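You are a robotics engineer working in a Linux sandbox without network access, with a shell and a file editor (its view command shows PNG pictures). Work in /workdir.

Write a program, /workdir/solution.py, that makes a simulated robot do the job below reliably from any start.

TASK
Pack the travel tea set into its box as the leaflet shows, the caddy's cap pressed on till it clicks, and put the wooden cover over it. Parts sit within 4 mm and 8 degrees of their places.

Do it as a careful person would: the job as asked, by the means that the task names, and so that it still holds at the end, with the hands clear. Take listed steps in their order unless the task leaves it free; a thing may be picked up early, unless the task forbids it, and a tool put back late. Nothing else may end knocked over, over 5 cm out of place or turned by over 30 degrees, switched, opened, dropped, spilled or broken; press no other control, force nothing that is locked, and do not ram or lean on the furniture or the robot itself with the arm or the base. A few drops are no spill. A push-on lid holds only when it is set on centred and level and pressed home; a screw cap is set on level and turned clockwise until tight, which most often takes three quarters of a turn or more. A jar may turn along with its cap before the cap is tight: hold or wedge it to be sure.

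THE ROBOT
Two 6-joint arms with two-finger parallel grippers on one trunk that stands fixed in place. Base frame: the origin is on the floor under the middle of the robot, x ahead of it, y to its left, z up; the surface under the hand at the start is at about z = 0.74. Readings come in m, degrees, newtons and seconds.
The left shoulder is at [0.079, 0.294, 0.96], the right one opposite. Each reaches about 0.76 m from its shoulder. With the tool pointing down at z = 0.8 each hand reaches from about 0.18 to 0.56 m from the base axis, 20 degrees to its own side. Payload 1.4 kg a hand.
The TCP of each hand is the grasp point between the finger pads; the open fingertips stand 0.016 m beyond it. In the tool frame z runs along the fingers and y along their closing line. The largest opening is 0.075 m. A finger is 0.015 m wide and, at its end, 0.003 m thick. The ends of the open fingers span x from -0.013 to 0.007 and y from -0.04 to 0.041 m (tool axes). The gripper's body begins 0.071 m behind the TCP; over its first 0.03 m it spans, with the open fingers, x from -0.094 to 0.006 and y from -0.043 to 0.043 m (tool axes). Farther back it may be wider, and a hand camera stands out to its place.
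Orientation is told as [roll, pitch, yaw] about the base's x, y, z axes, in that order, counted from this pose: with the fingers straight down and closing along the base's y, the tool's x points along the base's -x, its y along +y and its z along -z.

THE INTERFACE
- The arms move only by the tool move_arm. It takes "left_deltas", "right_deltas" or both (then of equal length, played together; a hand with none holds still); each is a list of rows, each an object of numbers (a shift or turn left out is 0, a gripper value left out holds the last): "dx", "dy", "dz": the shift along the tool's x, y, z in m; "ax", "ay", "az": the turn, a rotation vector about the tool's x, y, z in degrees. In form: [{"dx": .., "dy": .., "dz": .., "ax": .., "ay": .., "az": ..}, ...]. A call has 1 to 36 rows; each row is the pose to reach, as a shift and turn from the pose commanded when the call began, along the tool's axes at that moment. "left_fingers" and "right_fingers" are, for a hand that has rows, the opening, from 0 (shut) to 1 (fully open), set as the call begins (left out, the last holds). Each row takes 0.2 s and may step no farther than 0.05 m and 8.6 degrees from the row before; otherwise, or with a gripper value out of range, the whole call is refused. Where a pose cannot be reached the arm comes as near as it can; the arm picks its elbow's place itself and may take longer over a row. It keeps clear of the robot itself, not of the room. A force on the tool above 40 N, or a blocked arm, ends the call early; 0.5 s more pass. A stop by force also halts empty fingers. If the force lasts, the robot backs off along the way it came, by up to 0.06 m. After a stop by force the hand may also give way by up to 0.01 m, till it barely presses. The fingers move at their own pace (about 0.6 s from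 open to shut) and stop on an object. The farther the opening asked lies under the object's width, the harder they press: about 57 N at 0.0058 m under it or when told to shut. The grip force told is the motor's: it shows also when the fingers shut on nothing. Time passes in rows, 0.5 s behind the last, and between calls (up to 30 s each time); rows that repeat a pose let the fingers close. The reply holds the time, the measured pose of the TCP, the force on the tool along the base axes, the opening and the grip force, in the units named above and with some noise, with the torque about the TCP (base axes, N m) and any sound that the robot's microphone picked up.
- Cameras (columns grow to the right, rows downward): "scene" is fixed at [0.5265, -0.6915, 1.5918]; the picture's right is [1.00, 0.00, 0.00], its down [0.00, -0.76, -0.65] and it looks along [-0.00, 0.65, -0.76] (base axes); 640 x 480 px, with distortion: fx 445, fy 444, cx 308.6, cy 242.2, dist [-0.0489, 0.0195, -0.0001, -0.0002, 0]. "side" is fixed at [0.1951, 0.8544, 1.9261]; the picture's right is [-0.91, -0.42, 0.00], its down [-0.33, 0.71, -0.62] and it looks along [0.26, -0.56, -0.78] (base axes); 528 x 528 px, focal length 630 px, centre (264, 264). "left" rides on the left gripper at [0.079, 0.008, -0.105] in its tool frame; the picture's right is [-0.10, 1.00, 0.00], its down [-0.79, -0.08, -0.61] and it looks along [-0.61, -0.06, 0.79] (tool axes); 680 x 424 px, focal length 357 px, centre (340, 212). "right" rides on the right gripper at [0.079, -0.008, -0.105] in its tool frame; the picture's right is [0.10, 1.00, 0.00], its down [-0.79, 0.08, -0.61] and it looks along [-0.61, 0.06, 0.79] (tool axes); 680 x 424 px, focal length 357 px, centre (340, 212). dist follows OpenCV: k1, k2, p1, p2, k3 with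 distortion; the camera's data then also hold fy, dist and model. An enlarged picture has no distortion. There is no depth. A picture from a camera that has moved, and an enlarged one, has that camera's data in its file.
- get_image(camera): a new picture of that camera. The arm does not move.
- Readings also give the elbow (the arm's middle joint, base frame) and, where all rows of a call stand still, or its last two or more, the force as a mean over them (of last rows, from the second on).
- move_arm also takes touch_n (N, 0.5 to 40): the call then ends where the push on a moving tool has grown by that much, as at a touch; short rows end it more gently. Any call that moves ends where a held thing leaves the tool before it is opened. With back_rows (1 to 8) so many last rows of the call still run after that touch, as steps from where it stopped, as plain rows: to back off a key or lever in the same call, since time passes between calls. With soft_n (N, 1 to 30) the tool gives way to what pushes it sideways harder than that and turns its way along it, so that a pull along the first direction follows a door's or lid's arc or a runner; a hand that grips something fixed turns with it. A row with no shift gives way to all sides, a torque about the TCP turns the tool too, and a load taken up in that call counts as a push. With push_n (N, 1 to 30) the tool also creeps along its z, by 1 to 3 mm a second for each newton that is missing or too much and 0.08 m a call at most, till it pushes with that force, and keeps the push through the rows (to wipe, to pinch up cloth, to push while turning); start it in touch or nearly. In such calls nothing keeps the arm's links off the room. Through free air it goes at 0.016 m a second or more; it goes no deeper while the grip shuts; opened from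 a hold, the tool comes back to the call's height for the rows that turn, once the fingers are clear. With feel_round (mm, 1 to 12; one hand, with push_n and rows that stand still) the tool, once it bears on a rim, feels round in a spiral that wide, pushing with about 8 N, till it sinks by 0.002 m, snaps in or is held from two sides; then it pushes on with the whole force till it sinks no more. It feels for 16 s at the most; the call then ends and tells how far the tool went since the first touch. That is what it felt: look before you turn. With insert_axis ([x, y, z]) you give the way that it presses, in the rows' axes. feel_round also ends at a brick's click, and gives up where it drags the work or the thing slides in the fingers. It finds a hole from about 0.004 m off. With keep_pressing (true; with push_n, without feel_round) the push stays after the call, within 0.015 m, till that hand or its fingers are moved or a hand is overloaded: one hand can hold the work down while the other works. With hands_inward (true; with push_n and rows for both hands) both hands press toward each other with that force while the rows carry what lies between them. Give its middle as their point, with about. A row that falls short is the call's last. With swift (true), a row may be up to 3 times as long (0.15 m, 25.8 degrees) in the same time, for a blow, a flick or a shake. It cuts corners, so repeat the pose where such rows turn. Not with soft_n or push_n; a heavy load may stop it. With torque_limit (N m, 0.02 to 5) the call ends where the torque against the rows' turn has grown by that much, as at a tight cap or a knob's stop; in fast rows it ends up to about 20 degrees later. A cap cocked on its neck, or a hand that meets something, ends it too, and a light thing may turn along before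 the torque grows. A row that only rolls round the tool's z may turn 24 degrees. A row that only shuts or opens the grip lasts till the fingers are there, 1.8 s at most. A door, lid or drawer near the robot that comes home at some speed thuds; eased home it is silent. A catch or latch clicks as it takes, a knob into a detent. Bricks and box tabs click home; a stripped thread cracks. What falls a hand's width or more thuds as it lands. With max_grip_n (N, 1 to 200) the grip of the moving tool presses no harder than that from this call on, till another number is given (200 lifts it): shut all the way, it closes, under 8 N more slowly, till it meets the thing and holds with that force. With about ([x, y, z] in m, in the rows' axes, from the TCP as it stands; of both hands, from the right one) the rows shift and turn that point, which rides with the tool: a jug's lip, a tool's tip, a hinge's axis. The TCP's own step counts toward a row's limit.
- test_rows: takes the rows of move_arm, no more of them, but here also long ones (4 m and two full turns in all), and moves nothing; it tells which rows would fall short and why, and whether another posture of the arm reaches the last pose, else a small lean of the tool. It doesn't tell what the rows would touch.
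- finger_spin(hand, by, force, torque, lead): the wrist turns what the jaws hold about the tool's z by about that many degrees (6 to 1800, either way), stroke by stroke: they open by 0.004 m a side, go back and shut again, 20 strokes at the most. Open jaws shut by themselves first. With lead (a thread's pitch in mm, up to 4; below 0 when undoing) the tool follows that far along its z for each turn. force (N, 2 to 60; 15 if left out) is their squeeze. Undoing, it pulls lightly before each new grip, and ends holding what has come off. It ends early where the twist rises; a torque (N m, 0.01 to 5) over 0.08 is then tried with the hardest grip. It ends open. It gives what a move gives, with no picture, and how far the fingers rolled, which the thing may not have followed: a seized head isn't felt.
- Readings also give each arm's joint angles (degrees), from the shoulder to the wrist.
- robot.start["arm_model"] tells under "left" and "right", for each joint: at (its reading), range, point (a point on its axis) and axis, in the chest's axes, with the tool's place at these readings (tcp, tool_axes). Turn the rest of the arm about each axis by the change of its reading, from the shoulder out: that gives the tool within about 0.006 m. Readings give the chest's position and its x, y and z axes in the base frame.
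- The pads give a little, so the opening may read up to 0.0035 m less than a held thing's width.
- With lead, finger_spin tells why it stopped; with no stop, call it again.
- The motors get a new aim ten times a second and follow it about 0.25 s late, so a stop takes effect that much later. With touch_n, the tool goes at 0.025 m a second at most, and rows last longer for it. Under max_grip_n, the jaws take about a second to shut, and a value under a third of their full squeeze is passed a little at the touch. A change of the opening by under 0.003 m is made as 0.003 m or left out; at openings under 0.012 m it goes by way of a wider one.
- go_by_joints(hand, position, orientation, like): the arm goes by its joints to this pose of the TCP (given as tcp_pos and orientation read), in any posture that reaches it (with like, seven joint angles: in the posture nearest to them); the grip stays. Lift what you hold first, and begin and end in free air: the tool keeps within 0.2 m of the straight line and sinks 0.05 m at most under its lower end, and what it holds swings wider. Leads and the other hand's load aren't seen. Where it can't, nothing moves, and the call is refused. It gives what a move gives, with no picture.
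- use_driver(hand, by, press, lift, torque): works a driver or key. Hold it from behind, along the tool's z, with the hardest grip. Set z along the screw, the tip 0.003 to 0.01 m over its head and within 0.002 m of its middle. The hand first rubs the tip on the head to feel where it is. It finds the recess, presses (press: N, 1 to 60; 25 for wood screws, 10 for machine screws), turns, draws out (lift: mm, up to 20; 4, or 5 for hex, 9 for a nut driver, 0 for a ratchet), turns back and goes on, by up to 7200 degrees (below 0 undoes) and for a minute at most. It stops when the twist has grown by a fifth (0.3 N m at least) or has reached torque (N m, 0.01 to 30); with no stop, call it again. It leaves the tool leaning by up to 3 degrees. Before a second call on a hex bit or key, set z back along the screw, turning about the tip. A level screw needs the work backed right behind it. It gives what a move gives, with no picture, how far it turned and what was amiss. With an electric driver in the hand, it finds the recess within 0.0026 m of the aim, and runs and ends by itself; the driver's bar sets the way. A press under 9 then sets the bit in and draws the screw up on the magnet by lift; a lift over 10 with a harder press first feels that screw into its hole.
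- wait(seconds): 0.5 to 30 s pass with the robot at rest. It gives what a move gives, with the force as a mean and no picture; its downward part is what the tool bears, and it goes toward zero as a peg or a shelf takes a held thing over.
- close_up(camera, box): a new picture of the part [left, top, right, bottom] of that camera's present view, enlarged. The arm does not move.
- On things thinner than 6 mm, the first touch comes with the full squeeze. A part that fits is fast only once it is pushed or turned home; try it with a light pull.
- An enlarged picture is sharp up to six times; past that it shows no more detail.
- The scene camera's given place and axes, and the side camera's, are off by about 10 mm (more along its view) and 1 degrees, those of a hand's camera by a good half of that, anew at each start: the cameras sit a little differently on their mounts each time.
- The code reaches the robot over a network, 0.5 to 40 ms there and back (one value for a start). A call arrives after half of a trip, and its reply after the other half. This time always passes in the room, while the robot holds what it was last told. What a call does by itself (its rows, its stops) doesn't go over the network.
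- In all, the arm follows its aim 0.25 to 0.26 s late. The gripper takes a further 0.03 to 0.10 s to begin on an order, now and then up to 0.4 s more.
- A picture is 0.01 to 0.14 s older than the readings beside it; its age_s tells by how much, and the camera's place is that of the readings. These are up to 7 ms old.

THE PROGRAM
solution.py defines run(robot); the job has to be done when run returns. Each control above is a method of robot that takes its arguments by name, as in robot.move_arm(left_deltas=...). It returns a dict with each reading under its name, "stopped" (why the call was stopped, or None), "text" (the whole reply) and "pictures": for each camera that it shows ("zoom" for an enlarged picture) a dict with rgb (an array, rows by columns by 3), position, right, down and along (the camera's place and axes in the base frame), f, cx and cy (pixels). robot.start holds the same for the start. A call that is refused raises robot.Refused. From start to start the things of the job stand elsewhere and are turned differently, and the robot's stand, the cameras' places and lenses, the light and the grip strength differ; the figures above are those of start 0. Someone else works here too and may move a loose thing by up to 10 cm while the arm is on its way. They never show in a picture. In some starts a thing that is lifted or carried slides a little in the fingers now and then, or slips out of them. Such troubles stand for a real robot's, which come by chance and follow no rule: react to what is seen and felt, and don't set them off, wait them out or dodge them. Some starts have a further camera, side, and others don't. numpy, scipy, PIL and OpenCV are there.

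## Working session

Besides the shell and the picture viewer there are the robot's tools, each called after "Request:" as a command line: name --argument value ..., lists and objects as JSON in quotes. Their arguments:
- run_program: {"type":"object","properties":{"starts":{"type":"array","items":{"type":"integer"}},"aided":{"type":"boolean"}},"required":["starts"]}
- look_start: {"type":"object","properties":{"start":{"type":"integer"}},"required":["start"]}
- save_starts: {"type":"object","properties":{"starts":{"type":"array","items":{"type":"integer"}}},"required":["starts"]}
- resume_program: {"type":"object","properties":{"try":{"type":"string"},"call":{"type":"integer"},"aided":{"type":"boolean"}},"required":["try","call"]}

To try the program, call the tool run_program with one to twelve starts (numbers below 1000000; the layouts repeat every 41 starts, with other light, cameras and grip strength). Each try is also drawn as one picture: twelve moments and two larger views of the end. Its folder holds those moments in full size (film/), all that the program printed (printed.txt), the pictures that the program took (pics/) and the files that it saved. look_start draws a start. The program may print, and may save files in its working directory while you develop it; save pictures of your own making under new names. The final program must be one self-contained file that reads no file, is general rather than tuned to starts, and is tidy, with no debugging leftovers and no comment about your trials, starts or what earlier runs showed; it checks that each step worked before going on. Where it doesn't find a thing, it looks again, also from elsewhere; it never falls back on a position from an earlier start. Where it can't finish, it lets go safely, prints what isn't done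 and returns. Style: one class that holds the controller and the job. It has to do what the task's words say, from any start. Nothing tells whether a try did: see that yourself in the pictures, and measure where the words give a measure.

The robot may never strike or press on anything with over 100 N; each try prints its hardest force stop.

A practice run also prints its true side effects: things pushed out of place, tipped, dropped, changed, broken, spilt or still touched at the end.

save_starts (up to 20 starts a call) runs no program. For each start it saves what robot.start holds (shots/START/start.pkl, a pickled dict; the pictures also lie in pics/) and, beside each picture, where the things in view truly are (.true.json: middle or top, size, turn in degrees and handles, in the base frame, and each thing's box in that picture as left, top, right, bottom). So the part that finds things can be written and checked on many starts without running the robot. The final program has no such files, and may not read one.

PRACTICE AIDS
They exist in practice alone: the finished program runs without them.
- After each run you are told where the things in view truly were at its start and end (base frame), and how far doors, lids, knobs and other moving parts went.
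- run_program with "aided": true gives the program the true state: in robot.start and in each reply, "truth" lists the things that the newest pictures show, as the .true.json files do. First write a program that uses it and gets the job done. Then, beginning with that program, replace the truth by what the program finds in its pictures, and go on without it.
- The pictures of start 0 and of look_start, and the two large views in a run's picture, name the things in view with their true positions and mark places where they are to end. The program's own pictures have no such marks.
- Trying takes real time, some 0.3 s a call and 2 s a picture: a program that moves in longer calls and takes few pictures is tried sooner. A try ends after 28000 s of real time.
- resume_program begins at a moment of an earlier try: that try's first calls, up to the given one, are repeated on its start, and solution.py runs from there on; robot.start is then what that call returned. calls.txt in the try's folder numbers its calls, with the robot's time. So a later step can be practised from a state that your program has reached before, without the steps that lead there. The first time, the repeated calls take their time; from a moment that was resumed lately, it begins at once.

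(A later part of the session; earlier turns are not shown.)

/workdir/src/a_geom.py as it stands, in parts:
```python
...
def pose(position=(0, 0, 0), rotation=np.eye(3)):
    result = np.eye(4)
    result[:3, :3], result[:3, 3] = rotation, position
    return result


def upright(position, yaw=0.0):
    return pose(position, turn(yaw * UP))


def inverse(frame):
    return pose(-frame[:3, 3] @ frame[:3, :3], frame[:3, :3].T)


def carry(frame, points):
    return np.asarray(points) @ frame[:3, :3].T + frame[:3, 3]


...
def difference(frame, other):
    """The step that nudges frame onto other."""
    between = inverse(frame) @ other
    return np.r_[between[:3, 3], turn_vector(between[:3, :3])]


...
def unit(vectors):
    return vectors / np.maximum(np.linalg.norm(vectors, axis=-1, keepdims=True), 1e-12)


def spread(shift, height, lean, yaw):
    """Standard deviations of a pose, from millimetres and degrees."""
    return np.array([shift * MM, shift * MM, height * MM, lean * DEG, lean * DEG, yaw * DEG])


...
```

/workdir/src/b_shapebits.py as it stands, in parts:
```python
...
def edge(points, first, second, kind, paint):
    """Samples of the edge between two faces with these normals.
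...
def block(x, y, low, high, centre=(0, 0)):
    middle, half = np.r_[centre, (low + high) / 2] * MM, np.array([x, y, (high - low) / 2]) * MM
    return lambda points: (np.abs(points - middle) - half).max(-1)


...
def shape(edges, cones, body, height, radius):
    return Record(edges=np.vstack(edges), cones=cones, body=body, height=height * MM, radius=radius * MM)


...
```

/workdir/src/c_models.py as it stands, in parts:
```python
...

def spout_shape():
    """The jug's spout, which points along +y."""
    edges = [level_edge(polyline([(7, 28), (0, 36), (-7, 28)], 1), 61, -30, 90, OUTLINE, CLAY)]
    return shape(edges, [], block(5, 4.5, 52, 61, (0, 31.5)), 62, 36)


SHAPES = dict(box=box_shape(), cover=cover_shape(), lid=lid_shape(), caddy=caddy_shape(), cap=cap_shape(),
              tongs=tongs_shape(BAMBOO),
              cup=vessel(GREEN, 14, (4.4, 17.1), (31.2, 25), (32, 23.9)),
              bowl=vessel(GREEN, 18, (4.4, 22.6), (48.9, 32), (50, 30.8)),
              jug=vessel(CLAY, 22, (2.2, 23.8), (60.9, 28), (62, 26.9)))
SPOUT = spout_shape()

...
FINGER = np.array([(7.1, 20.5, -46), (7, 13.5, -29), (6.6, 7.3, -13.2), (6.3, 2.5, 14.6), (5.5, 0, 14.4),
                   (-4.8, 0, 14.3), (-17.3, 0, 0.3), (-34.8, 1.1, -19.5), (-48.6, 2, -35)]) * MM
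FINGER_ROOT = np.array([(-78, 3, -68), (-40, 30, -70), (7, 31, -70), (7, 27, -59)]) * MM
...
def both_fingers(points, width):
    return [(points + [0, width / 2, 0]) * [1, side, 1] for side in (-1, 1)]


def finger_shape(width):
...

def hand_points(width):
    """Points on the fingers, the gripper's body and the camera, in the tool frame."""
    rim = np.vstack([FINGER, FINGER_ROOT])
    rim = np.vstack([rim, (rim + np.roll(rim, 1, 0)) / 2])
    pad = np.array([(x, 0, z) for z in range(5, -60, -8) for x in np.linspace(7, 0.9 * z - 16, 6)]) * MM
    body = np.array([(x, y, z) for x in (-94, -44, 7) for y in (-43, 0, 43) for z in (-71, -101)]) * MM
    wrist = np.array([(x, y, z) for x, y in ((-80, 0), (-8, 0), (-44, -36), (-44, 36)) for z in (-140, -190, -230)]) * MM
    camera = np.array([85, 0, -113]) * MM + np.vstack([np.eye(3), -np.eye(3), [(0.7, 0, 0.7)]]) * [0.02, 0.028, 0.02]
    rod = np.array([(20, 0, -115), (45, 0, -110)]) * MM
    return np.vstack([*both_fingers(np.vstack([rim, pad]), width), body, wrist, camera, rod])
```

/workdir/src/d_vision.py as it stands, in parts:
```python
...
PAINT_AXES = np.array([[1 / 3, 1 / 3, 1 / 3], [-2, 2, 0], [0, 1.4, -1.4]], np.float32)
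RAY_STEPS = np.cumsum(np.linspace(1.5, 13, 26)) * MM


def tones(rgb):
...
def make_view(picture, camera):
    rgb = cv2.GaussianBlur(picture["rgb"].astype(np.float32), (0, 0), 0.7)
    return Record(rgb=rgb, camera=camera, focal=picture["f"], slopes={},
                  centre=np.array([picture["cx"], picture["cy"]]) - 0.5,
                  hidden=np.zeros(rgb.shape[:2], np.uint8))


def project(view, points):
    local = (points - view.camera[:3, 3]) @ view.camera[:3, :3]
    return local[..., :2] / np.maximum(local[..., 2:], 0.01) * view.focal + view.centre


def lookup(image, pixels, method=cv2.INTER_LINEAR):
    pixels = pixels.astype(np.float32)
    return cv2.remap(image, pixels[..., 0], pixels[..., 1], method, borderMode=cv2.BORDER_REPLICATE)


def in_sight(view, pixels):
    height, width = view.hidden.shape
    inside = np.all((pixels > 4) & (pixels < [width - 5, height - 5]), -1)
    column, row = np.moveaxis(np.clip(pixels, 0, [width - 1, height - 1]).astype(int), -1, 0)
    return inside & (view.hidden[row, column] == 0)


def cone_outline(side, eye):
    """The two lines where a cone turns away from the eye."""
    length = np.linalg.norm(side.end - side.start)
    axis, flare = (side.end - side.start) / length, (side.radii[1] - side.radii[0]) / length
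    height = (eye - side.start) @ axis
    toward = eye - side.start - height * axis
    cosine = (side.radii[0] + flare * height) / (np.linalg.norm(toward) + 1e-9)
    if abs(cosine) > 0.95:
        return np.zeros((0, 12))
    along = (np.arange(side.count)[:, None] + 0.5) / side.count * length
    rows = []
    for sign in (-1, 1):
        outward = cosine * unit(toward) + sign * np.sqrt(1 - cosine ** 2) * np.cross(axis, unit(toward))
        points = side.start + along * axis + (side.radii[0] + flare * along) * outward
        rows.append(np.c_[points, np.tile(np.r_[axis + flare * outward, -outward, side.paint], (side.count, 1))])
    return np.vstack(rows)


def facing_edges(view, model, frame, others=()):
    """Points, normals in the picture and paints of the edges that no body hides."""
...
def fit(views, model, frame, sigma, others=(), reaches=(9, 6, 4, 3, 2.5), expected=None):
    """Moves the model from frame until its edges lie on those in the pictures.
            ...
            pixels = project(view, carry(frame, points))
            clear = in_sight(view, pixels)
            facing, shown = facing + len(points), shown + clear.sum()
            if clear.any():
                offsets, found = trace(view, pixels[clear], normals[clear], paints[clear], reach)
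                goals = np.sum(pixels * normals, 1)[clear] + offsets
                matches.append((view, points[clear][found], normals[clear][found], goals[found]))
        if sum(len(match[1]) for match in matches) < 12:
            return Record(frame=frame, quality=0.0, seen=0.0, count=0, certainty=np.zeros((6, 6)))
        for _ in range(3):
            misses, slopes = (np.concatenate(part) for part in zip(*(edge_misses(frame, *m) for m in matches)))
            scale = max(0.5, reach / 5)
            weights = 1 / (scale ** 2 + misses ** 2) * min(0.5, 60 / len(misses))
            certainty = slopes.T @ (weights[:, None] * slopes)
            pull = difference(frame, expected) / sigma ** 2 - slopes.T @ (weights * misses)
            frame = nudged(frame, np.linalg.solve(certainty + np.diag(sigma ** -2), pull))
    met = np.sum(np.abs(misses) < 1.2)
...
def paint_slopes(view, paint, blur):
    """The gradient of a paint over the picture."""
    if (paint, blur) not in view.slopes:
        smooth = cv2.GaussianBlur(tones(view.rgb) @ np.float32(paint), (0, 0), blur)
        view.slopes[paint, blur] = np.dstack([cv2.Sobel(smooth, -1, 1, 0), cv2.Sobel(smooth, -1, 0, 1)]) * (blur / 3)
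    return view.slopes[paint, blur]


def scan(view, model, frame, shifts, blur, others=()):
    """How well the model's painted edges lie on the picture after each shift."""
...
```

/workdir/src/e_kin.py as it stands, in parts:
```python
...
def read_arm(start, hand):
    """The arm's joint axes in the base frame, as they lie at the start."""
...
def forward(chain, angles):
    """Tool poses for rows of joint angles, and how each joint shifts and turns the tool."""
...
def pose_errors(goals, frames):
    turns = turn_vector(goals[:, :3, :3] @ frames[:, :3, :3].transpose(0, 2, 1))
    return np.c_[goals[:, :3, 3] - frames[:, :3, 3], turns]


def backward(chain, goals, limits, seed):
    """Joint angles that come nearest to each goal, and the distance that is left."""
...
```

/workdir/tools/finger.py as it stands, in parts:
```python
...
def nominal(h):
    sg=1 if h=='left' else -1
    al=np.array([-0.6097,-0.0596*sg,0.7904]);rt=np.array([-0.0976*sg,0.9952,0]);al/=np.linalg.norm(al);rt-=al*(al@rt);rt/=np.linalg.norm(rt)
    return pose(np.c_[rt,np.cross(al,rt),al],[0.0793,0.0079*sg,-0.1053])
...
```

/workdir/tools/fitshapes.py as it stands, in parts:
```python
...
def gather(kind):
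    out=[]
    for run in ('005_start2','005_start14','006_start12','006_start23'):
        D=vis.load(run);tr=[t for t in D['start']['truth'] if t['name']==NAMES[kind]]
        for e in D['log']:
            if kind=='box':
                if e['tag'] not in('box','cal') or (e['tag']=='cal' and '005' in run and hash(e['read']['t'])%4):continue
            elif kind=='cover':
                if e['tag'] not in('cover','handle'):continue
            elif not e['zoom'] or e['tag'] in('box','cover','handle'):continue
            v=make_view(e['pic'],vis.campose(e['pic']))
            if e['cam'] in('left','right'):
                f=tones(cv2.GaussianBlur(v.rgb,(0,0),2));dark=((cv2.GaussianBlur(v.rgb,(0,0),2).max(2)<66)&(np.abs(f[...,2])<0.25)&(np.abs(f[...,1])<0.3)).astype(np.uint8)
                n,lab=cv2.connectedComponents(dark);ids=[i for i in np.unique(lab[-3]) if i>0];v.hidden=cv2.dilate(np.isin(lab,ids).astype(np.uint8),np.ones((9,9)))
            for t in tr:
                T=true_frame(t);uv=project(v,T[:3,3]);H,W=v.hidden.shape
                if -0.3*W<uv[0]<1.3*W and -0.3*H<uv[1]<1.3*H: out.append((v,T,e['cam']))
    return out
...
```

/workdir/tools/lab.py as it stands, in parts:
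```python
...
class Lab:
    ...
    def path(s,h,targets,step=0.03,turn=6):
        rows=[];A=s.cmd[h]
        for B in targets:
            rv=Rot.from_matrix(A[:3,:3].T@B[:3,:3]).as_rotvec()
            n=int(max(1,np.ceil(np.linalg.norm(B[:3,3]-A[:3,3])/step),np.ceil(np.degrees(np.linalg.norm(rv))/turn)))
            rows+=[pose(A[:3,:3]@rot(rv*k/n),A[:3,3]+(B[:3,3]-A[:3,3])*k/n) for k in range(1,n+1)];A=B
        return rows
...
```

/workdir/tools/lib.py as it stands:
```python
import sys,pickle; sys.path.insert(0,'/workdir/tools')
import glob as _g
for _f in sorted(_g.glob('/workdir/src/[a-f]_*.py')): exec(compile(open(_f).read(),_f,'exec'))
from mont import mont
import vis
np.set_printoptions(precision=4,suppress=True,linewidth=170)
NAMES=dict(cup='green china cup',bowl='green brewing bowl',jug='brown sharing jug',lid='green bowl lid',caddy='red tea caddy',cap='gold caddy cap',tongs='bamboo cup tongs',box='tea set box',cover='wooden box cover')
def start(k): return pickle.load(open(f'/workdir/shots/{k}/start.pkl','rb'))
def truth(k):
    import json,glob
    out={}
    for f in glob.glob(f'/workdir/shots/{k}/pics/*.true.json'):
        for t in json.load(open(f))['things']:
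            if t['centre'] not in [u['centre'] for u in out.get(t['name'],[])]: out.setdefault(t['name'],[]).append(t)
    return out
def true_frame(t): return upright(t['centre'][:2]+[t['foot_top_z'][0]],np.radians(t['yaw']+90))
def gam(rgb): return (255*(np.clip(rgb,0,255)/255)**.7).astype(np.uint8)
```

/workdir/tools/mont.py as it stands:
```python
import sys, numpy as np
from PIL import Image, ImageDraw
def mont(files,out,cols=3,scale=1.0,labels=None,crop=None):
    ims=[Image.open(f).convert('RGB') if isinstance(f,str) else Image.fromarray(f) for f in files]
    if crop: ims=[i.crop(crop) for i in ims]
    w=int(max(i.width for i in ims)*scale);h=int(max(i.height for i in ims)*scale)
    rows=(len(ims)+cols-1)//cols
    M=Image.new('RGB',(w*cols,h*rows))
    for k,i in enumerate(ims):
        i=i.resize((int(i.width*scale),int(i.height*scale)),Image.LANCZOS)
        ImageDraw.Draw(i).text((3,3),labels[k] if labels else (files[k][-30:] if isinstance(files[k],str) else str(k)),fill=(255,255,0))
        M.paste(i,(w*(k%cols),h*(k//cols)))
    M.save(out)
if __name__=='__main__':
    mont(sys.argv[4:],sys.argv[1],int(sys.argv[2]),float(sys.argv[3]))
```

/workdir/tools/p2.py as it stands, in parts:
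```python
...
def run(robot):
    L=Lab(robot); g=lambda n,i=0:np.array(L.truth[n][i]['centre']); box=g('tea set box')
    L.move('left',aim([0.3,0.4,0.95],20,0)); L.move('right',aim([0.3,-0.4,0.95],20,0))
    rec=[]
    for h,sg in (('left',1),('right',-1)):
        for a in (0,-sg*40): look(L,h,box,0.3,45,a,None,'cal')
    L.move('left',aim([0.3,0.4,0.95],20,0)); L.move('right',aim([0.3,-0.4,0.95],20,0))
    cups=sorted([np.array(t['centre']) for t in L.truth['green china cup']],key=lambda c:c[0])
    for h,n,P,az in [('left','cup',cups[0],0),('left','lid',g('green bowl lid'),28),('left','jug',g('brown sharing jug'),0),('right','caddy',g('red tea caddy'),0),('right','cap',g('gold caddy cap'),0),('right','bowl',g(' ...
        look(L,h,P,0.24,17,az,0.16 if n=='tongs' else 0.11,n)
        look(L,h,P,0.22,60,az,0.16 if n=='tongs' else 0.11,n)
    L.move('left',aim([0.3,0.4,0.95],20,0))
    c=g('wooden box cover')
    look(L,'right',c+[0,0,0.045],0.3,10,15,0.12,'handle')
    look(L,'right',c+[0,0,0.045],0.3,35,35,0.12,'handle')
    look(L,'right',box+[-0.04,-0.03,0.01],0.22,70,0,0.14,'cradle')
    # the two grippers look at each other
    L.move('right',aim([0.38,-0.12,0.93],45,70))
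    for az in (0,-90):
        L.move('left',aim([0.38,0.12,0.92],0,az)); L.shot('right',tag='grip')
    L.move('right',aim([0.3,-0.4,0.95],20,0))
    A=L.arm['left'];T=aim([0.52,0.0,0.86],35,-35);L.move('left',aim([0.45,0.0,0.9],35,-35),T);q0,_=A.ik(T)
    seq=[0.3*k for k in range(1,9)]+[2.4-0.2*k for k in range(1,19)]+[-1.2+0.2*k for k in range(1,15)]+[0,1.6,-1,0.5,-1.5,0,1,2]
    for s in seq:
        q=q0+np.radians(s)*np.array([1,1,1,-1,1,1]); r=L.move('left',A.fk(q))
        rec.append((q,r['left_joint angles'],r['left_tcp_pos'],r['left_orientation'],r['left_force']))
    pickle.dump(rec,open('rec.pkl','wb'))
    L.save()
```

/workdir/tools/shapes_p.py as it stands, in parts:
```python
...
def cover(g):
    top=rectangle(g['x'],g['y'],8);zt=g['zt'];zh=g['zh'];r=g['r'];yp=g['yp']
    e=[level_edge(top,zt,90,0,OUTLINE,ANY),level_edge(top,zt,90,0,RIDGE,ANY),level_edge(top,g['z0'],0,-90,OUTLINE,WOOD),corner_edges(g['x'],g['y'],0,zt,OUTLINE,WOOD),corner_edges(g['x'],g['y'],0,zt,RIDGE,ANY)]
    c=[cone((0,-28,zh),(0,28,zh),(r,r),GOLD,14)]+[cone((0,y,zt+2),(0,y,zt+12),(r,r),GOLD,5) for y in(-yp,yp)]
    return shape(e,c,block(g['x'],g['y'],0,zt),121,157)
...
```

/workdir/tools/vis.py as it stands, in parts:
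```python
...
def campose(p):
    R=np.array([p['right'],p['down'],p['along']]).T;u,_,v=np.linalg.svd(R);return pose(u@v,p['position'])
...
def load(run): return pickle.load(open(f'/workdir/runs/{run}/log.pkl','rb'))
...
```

View /workdir/view/m.png

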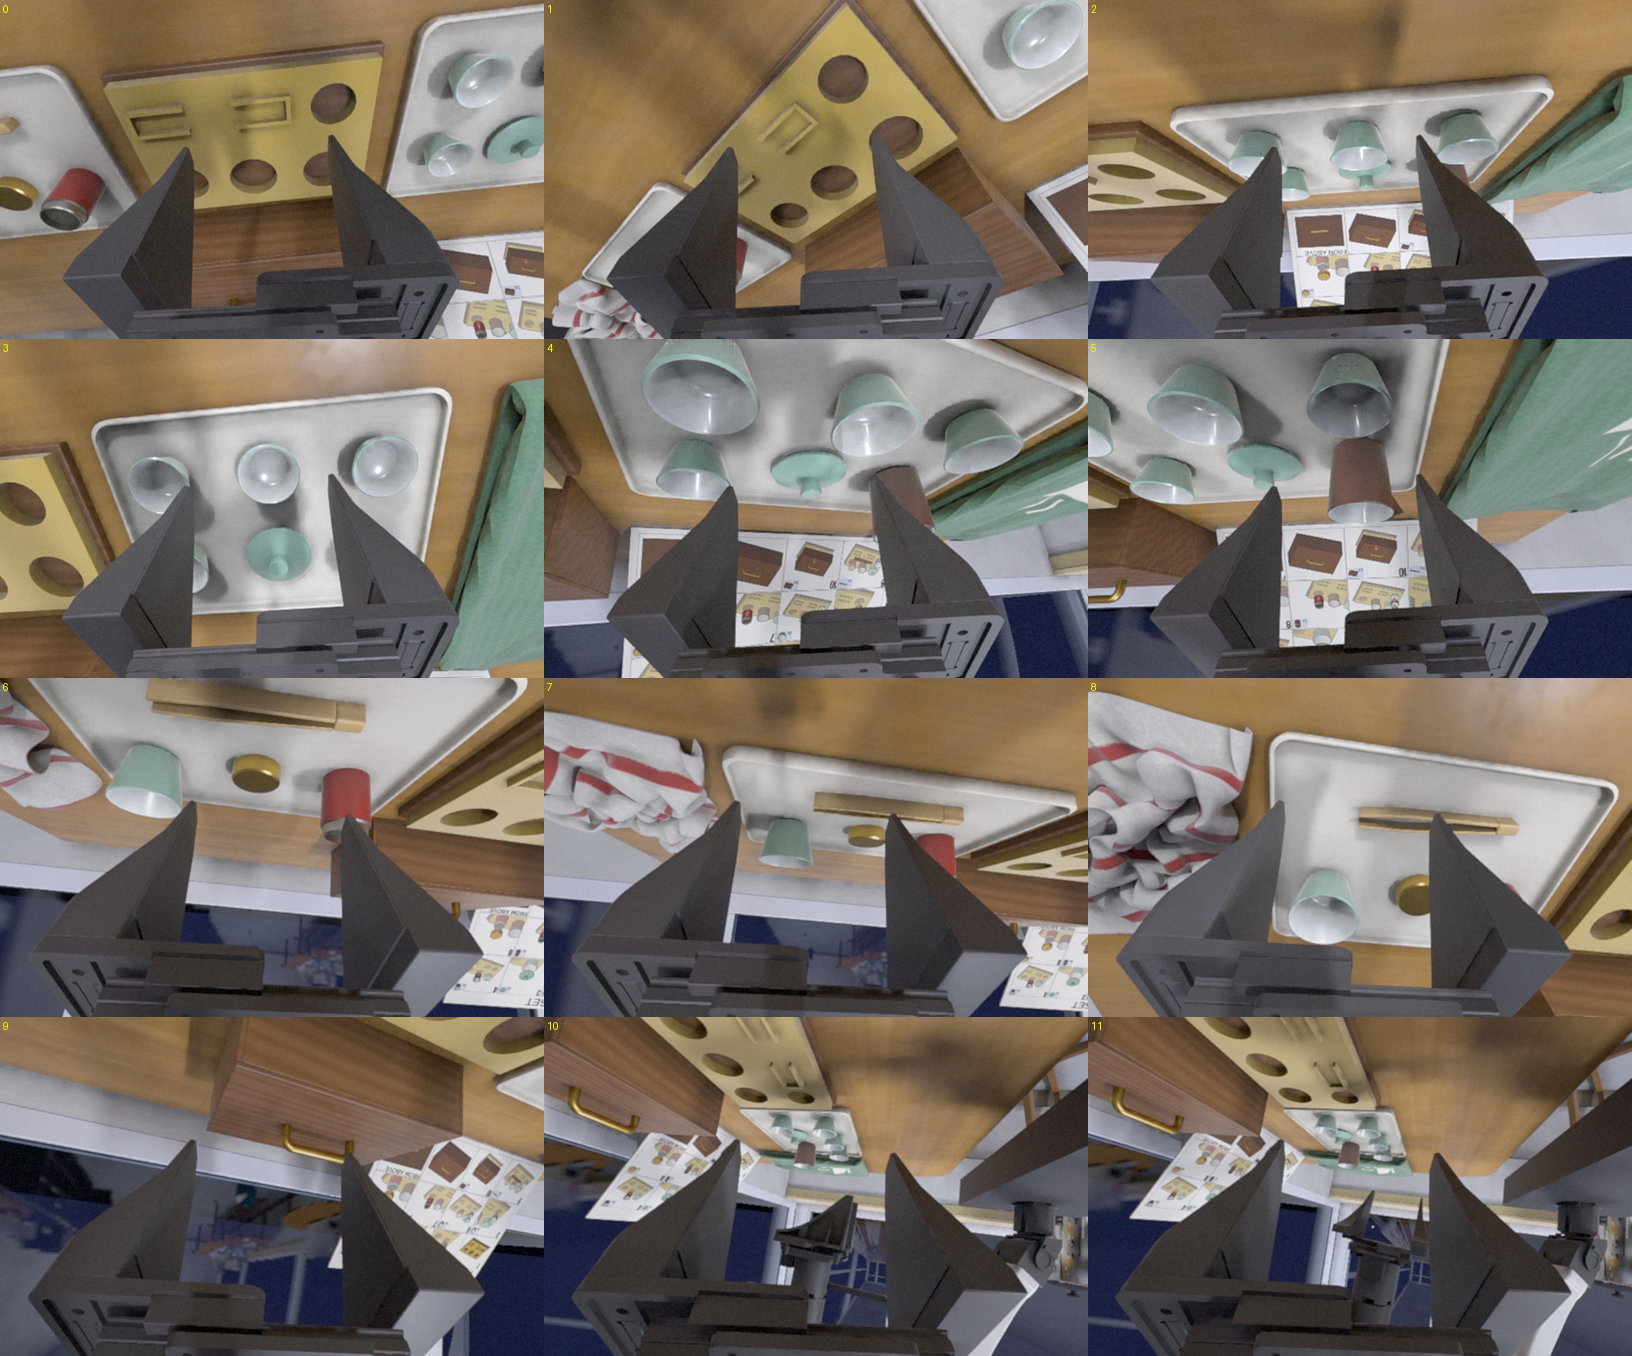

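```bash
cd /workdir; cat > /tmp/a.py <<'E'
import sys; sys.path.insert(0,'/workdir/tools')
from lib import *
import finger
def rp(r,h): return pose(r[h+'_tcp_pos'],Rotation.from_euler('xyz',r[h+'_orientation'],degrees=True).as_matrix()@np.diag([-1.,1,-1]))
for run in ('005_start2','005_start14','006_start12'):
  D=vis.load(run)
  for h in ('left','right'):
    ch=read_arm(D['start'],h); L=[e for e in D['log'] if e['cam']==h and not e['zoom']]
    q=np.array([e['read'][h+'_joint angles'] for e in L])[:,JOINTS]*DEG
    T=np.array([rp(e['read'],h) for e in L]); F,J=forward(ch,q)
    e=pose_errors(T,F); print(run,h,len(L),'fk err mm',(e[:,:3].std(0)/MM).round(2),(e[:,:3].mean(0)/MM).round(2),'deg',(e[:,3:].std(0)/DEG).round(2))
    Tc=np.array([vis.campose(e['pic'])@inverse(finger.nominal(h)) for e in L]); e=pose_errors(T,Tc); print('   pic-vs-read',(e[:,:3].std(0)/MM).round(2),(e[:,:3].mean(0)/MM).round(2),(e[:,3:].std(0)/DEG).round(2))
    wide=np.array([[-9,9]]*6)
    qi=np.array([backward(ch,[t],wide,s)[0][0] for t,s in zip(T,q)]); qc=np.array([backward(ch,[e['cmd'][h]],wide,s)[0][0] for e,s in zip(L,q)])
    print('   ik-read',((qi-q).std(0)/DEG).round(2))
    W=np.array([np.r_[e['read'][h+'_force'],e['read'][h+'_ft_torque']] for e in L]); tau=np.einsum('nij,ni->nj',J,W); lag=(qc-qi)
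    print('   kp',[round(float(np.polyfit(lag[:,j],tau[:,j],1)[0]),1) for j in range(6)],'corr',[round(float(np.corrcoef(lag[:,j],tau[:,j])[0,1]),2) for j in range(6)],'lagmean',(lag.mean(0)/DEG).round(2),'std',(lag.std(0)/DEG).round(2), 'tau std',tau.std(0).round(2))
e=[e for e in D['log'] if e['zoom']][0]; i=D['log'].index(e) if 0 else [k for k,x in enumerate(D['log']) if x is e][0]
for x in D['log'][i-1:i+1]: print({k:v for k,v in x['pic'].items() if k!='rgb'},x['pic']['rgb'].shape)
E
python /tmp/a.py
```

```text
005_start2 left 24 fk err mm [0.27 0.18 0.29] [-0.06 -0.18  0.04] deg [0.04 0.05 0.04]
   pic-vs-read [0.3  0.17 0.21] [-0.28  0.77 -0.53] [0.03 0.04 0.04]
   ik-read [0.03 0.05 0.08 0.07 0.04 0.05]
   kp [-166.5, 30.8, -124.9, 60.9, -0.1, -26.2] corr [-0.52, 0.38, -0.54, 0.29, -0.0, -0.54] lagmean [ 0.    0.26 -0.13  0.07  0.09 -0.01] std [0.12 0.61 0.48 0.44 0.29 0.3 ] tau std [0.69 0.87 1.94 1.6  0.16 0.25]
005_start2 right 24 fk err mm [0.21 0.27 0.23] [ 0.   -0.02  0.08] deg [0.05 0.05 0.04]
   pic-vs-read [0.28 0.23 0.31] [ 0.11 -0.7   0.29] [0.04 0.06 0.04]
   ik-read [0.04 0.05 0.08 0.08 0.04 0.04]
   kp [-87.9, 17.3, -111.0, 41.2, 12.0, -17.1] corr [-0.65, 0.22, -0.59, 0.3, 0.57, -0.72] lagmean [ 0.02  0.1  -0.13 -0.06  0.06  0.09] std [0.22 0.6  0.54 0.57 0.4  0.44] tau std [0.51 0.82 1.76 1.36 0.15 0.18]
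005_start14 left 24 fk err mm [0.17 0.21 0.25] [-0.01 -0.07 -0.24] deg [0.05 0.04 0.05]
   pic-vs-read [0.2  0.18 0.22] [-0.2  -0.28 -0.54] [0.03 0.03 0.04]
   ik-read [0.03 0.05 0.07 0.06 0.05 0.05]
   kp [-60.7, 32.9, -125.5, 27.7, 3.5, -24.5] corr [-0.41, 0.52, -0.55, 0.17, 0.15, -0.6] lagmean [ 0.02  0.05 -0.16  0.08  0.1   0.02] std [0.17 0.63 0.46 0.48 0.37 0.31] tau std [0.42 0.7  1.83 1.36 0.15 0.22]
005_start14 right 24 fk err mm [0.22 0.26 0.21] [ 0.12 -0.01 -0.08] deg [0.05 0.05 0.06]
   pic-vs-read [0.22 0.16 0.2 ] [-0.24  0.26  0.17] [0.02 0.03 0.05]
   ik-read [0.04 0.04 0.06 0.07 0.04 0.05]
   kp [-64.5, 38.3, -117.5, 136.5, 9.2, -12.4] corr [-0.7, 0.71, -0.62, 0.64, 0.35, -0.34] lagmean [ 0.07  0.04 -0.14  0.15  0.01  0.06] std [0.29 0.8  0.63 0.46 0.33 0.31] tau std [0.47 0.75 2.08 1.72 0.15 0.2 ]
006_start12 left 6 fk err mm [0.14 0.2  0.2 ] [ 0.08  0.04 -0.28] deg [0.05 0.03 0.02]
   pic-vs-read [0.34 0.27 0.37] [ 0.06 -0.14 -0.62] [0.08 0.08 0.02]
   ik-read [0.03 0.04 0.09 0.1  0.05 0.03]
   kp [-188.7, 27.2, -85.8, 90.2, 15.8, -26.0] corr [-0.78, 0.32, -0.82, 0.52, 0.58, -0.65] lagmean [-0.07  0.47 -0.03 -0.19 -0.08 -0.04] std [0.08 0.56 0.75 0.42 0.26 0.18] tau std [0.32 0.84 1.37 1.27 0.12 0.13]
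006_start12 right 10 fk err mm [0.16 0.3  0.17] [-0.02 -0.08 -0.29] deg [0.04 0.03 0.04]
   pic-vs-read [0.18 0.28 0.18] [-0.65  0.11  0.38] [0.04 0.03 0.03]
   ik-read [0.04 0.05 0.06 0.04 0.04 0.04]
   kp [1.2, 1.9, -1.7, 1.8, -0.3, 0.2] corr [0.28, 0.58, -0.34, 0.34, -0.18, 0.12] lagmean [ 11.81  10.01 -11.56   2.17   5.08  10.85] std [ 3.82  6.02 10.95  7.7   4.09  3.35] tau std [0.28 0.35 0.94 0.71 0.12 0.09]
{'position': array([0.2441, 0.3027, 0.8645]), 'right': array([0.081 , 0.9952, 0.0542]), 'down': array([ 0.2842, -0.0751,  0.9558]), 'along': array([ 0.9554, -0.0621, -0.2889]), 'f': 356.6, 'cx': 340.0, 'cy': 212.0, 'age_s': 0.024} (424, 680, 3)
{'position': array([0.2441, 0.3027, 0.8645]), 'right': array([0.0811, 0.9952, 0.0541]), 'down': array([ 0.2842, -0.0751,  0.9558]), 'along': array([ 0.9553, -0.0622, -0.289 ]), 'f': 926.5, 'cx': 340.0, 'cy': 360.1, 'age_s': 0.041} (424, 680, 3)
```

```bash
cd /workdir; python - <<'E'
import re
p='src/c_models.py'; s=open(p).read()
a=s.index('def spout_shape():'); b=s.index('SHAPES = dict(')
s=s[:a]+'''def spout_shape():
    """The jug's spout, a wedge that points along +y."""
    tip, keel = np.array([0, 36, 62.0]), np.array([0, 27, 47.0])
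    shares = np.linspace(0.05, 0.8, 10)[:, None]
    roots = [np.array([side * 9, 26.5, 61.5]) for side in (-1, 1)]
    cheeks = [unit(np.cross(root - tip, keel - tip)) * -side for side, root in zip((-1, 1), roots)]
    edges = [edge(tip + shares * (root - tip), UP, cheek, OUTLINE, CLAY) for root, cheek in zip(roots, cheeks)]
    edges.append(edge(tip + shares * (keel - tip), *cheeks, OUTLINE, CLAY))
    return shape(edges, [], block(3, 2, 57, 61, (0, 29)), 62, 36)


'''+s[b:]
a=s.index('def hand_points(width):')
s=s[:a]+'''def finger_points(width):
    rim = np.vstack([FINGER, FINGER_ROOT])
    rim = np.vstack([rim, (rim + np.roll(rim, 1, 0)) / 2])
    pad = np.array([(x, 0, z) for z in range(5, -60, -10) for x in np.linspace(7, 0.9 * z - 16, 4)]) * MM
    return np.vstack(both_fingers(np.vstack([rim, pad]), width))


def bulk_points():
    """Points on the gripper's body, the wrist and the camera, in the tool frame."""
    body = [(x, y, z) for x in (-94, -60, -27, 7) for y in (-43, 0, 43) for z in (-71, -101)]
    wrist = [(x, y, z) for x, y in ((-80, 0), (-8, 0), (-44, -36), (-44, 36)) for z in (-140, -190, -230)]
    camera = (85, 0, -113) + np.vstack([np.eye(3), -np.eye(3), (0.7, 0, 0.7)]) * (20, 28, 20)
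    return np.vstack([body, wrist, camera, (20, 0, -115), (45, 0, -110)]) * MM


BULK = bulk_points()
'''
open(p,'w').write(s)
E
python - <<'E'
import sys; sys.path.insert(0,'/workdir/tools')
from lib import *
print(SPOUT.edges[[0,10,20]][:,12:18])
D=vis.load('006_start12'); ims=[]
for run in ('006_start12','006_start23'):
    for e in vis.load(run)['log']:
        if e['tag']=='jug' and e['zoom']: ims.append(gam(e['pic']['rgb']))
for k in (0,1,2,3,5,7):
    pass
mont(ims,'/workdir/view/m.png',2,1)
E
```

```text
[[ 0.      0.      1.      0.6592 -0.6448  0.3869]
 [ 0.      0.      1.     -0.6592 -0.6448  0.3869]
 [ 0.6592 -0.6448  0.3869 -0.6592 -0.6448  0.3869]]
```

```bash
cd /workdir; sed -i 's/keel - tip)) \* -side for/keel - tip)) * side for/' src/c_models.py
python - <<'E'
p='/workdir/src/d_vision.py'; s=open(p).read()
s=s.replace('''def project(view, points):''','''def camera_of(picture):
    axes = np.transpose([picture["right"], picture["down"], picture["along"]])
    return pose(picture["position"], Rotation.from_matrix(axes).as_matrix())


def project(view, points):''')
s=s.replace('''def cone_outline(side, eye):''','''def hide_hand(view, tool, width):
    """Marks what the camera's own fingers and gripper cover."""
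    body = np.array([(x, y, -69) for x in (9, -94) for y in (-60, 60)]) * MM
    for corners in (*both_fingers(np.vstack([FINGER, FINGER_ROOT]), width), body):
        outline = cv2.convexHull(project(view, carry(tool, corners)).round().astype(np.int32))
        cv2.fillConvexPoly(view.hidden, outline, 1)
    view.hidden = cv2.dilate(view.hidden, np.ones((9, 9), np.uint8))


def cone_outline(side, eye):''')
s=s.rstrip('\n')+'''


def best_fit(views, model, frames, sigma, others=(), reaches=(14, 9, 6, 4, 3, 2.5), expected=None):
    """The fit, from any of the frames, that meets the most edges."""
    fits = [fit(views, model, frame, sigma, others, reaches, expected) for frame in frames]
    return max(fits, key=lambda match: match.quality * match.count, default=NO_FIT)


def fit_mount(picture, mount, width):
    """Where the camera really sits on the gripper, from the outline of the fingers."""
    red = dict(picture, rgb=picture["rgb"][..., [0, 0, 0]])
    view, model = make_view(red, mount), finger_shape(width)
    sideways, depths = np.arange(-16, 17), np.arange(-24, 25, 2)
    shifts = np.array(np.meshgrid(sideways, sideways, depths)).reshape(3, -1).T @ mount[:3, :3].T * MM
    guess = pose(shifts[scan(view, model, np.eye(4), shifts, 2.5).argmax()])
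    match = fit([view], model, guess, spread(8, 8, 0.5, 0.5), reaches=(10, 8, 6, 4, 3, 2.5, 2.5))
    return inverse(match.frame) @ mount, match.quality


def spout_yaw(view, jug, others):
    """The turn of the jug that lays the edges of its spout best on the picture."""
    yaws, scores = np.arange(-180, 180) * DEG, []
    for yaw in yaws:
        frame = jug @ upright((0, 0, 0), yaw)
        points, normals, _ = facing_edges(view, SPOUT, frame, [(SHAPES["jug"], jug), *others])
        pixels = project(view, carry(frame, points))
        slopes = lookup(paint_slopes(view, CLAY, 1.5), pixels[None])[0] if len(points) else normals
        length = np.linalg.norm(slopes, axis=1) + 1e-6
        scores.append(np.sum(in_sight(view, pixels) * (np.sum(slopes * normals, 1) / length) ** 5 * length / (length + 0.1)))
    return yaws[np.argmax(scores)], max(scores)
'''
s=s.replace("return Record(frame=frame, quality=0.0, seen=0.0, count=0, certainty=np.zeros((6, 6)))","return NO_FIT")
s=s.replace('''RAY_STEPS = np.cumsum(np.linspace(1.5, 13, 26)) * MM
''','''RAY_STEPS = np.cumsum(np.linspace(1.5, 13, 26)) * MM
NO_FIT = Record(frame=np.eye(4), quality=0.0, seen=0.0, count=0, certainty=np.zeros((6, 6)))
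''')
open(p,'w').write(s)
E
cat > /tmp/a.py <<'E'
import sys,time; sys.path.insert(0,'/workdir/tools')
from lib import *
V,Cs=pickle.load(open('/workdir/finger.pkl','rb')); E=[];Q=[];ims=[]
t=time.time()
for k in range(40):
    s=start(k)
    for i,h in enumerate(('left','right')):
        told=inverse(read_arm(s,h).tool)@camera_of(s['pictures'][h])
        M,q=fit_mount(s['pictures'][h],told,s[h+'_width']); E.append(difference(inverse(Cs[2*k+i]),inverse(M)));Q.append(q)
        if k<3:
            v=make_view(s['pictures'][h],M);hide_hand(v,np.eye(4),s[h+'_width']); im=gam(s['pictures'][h]['rgb']).copy(); im[v.hidden>0,0]+=60; ims.append(im)
print(time.time()-t); E=np.array(E)/np.r_[[MM]*3,[DEG]*3];print(E.mean(0),E.std(0),np.abs(E).max(0),np.sort(Q)[:8])
mont(ims[:4],'/workdir/view/m.png',2,0.8)
E
python /tmp/a.py
```

```text
47.564706563949585
[ 0.0105 -0.0009 -0.0146 -0.0009 -0.0033  0.0002] [0.015  0.0252 0.0298 0.0325 0.0237 0.0521] [0.0404 0.0777 0.1069 0.1063 0.0667 0.1487] [0.8061 0.8265 0.8367 0.8367 0.8469 0.8469 0.8571 0.8571]
```

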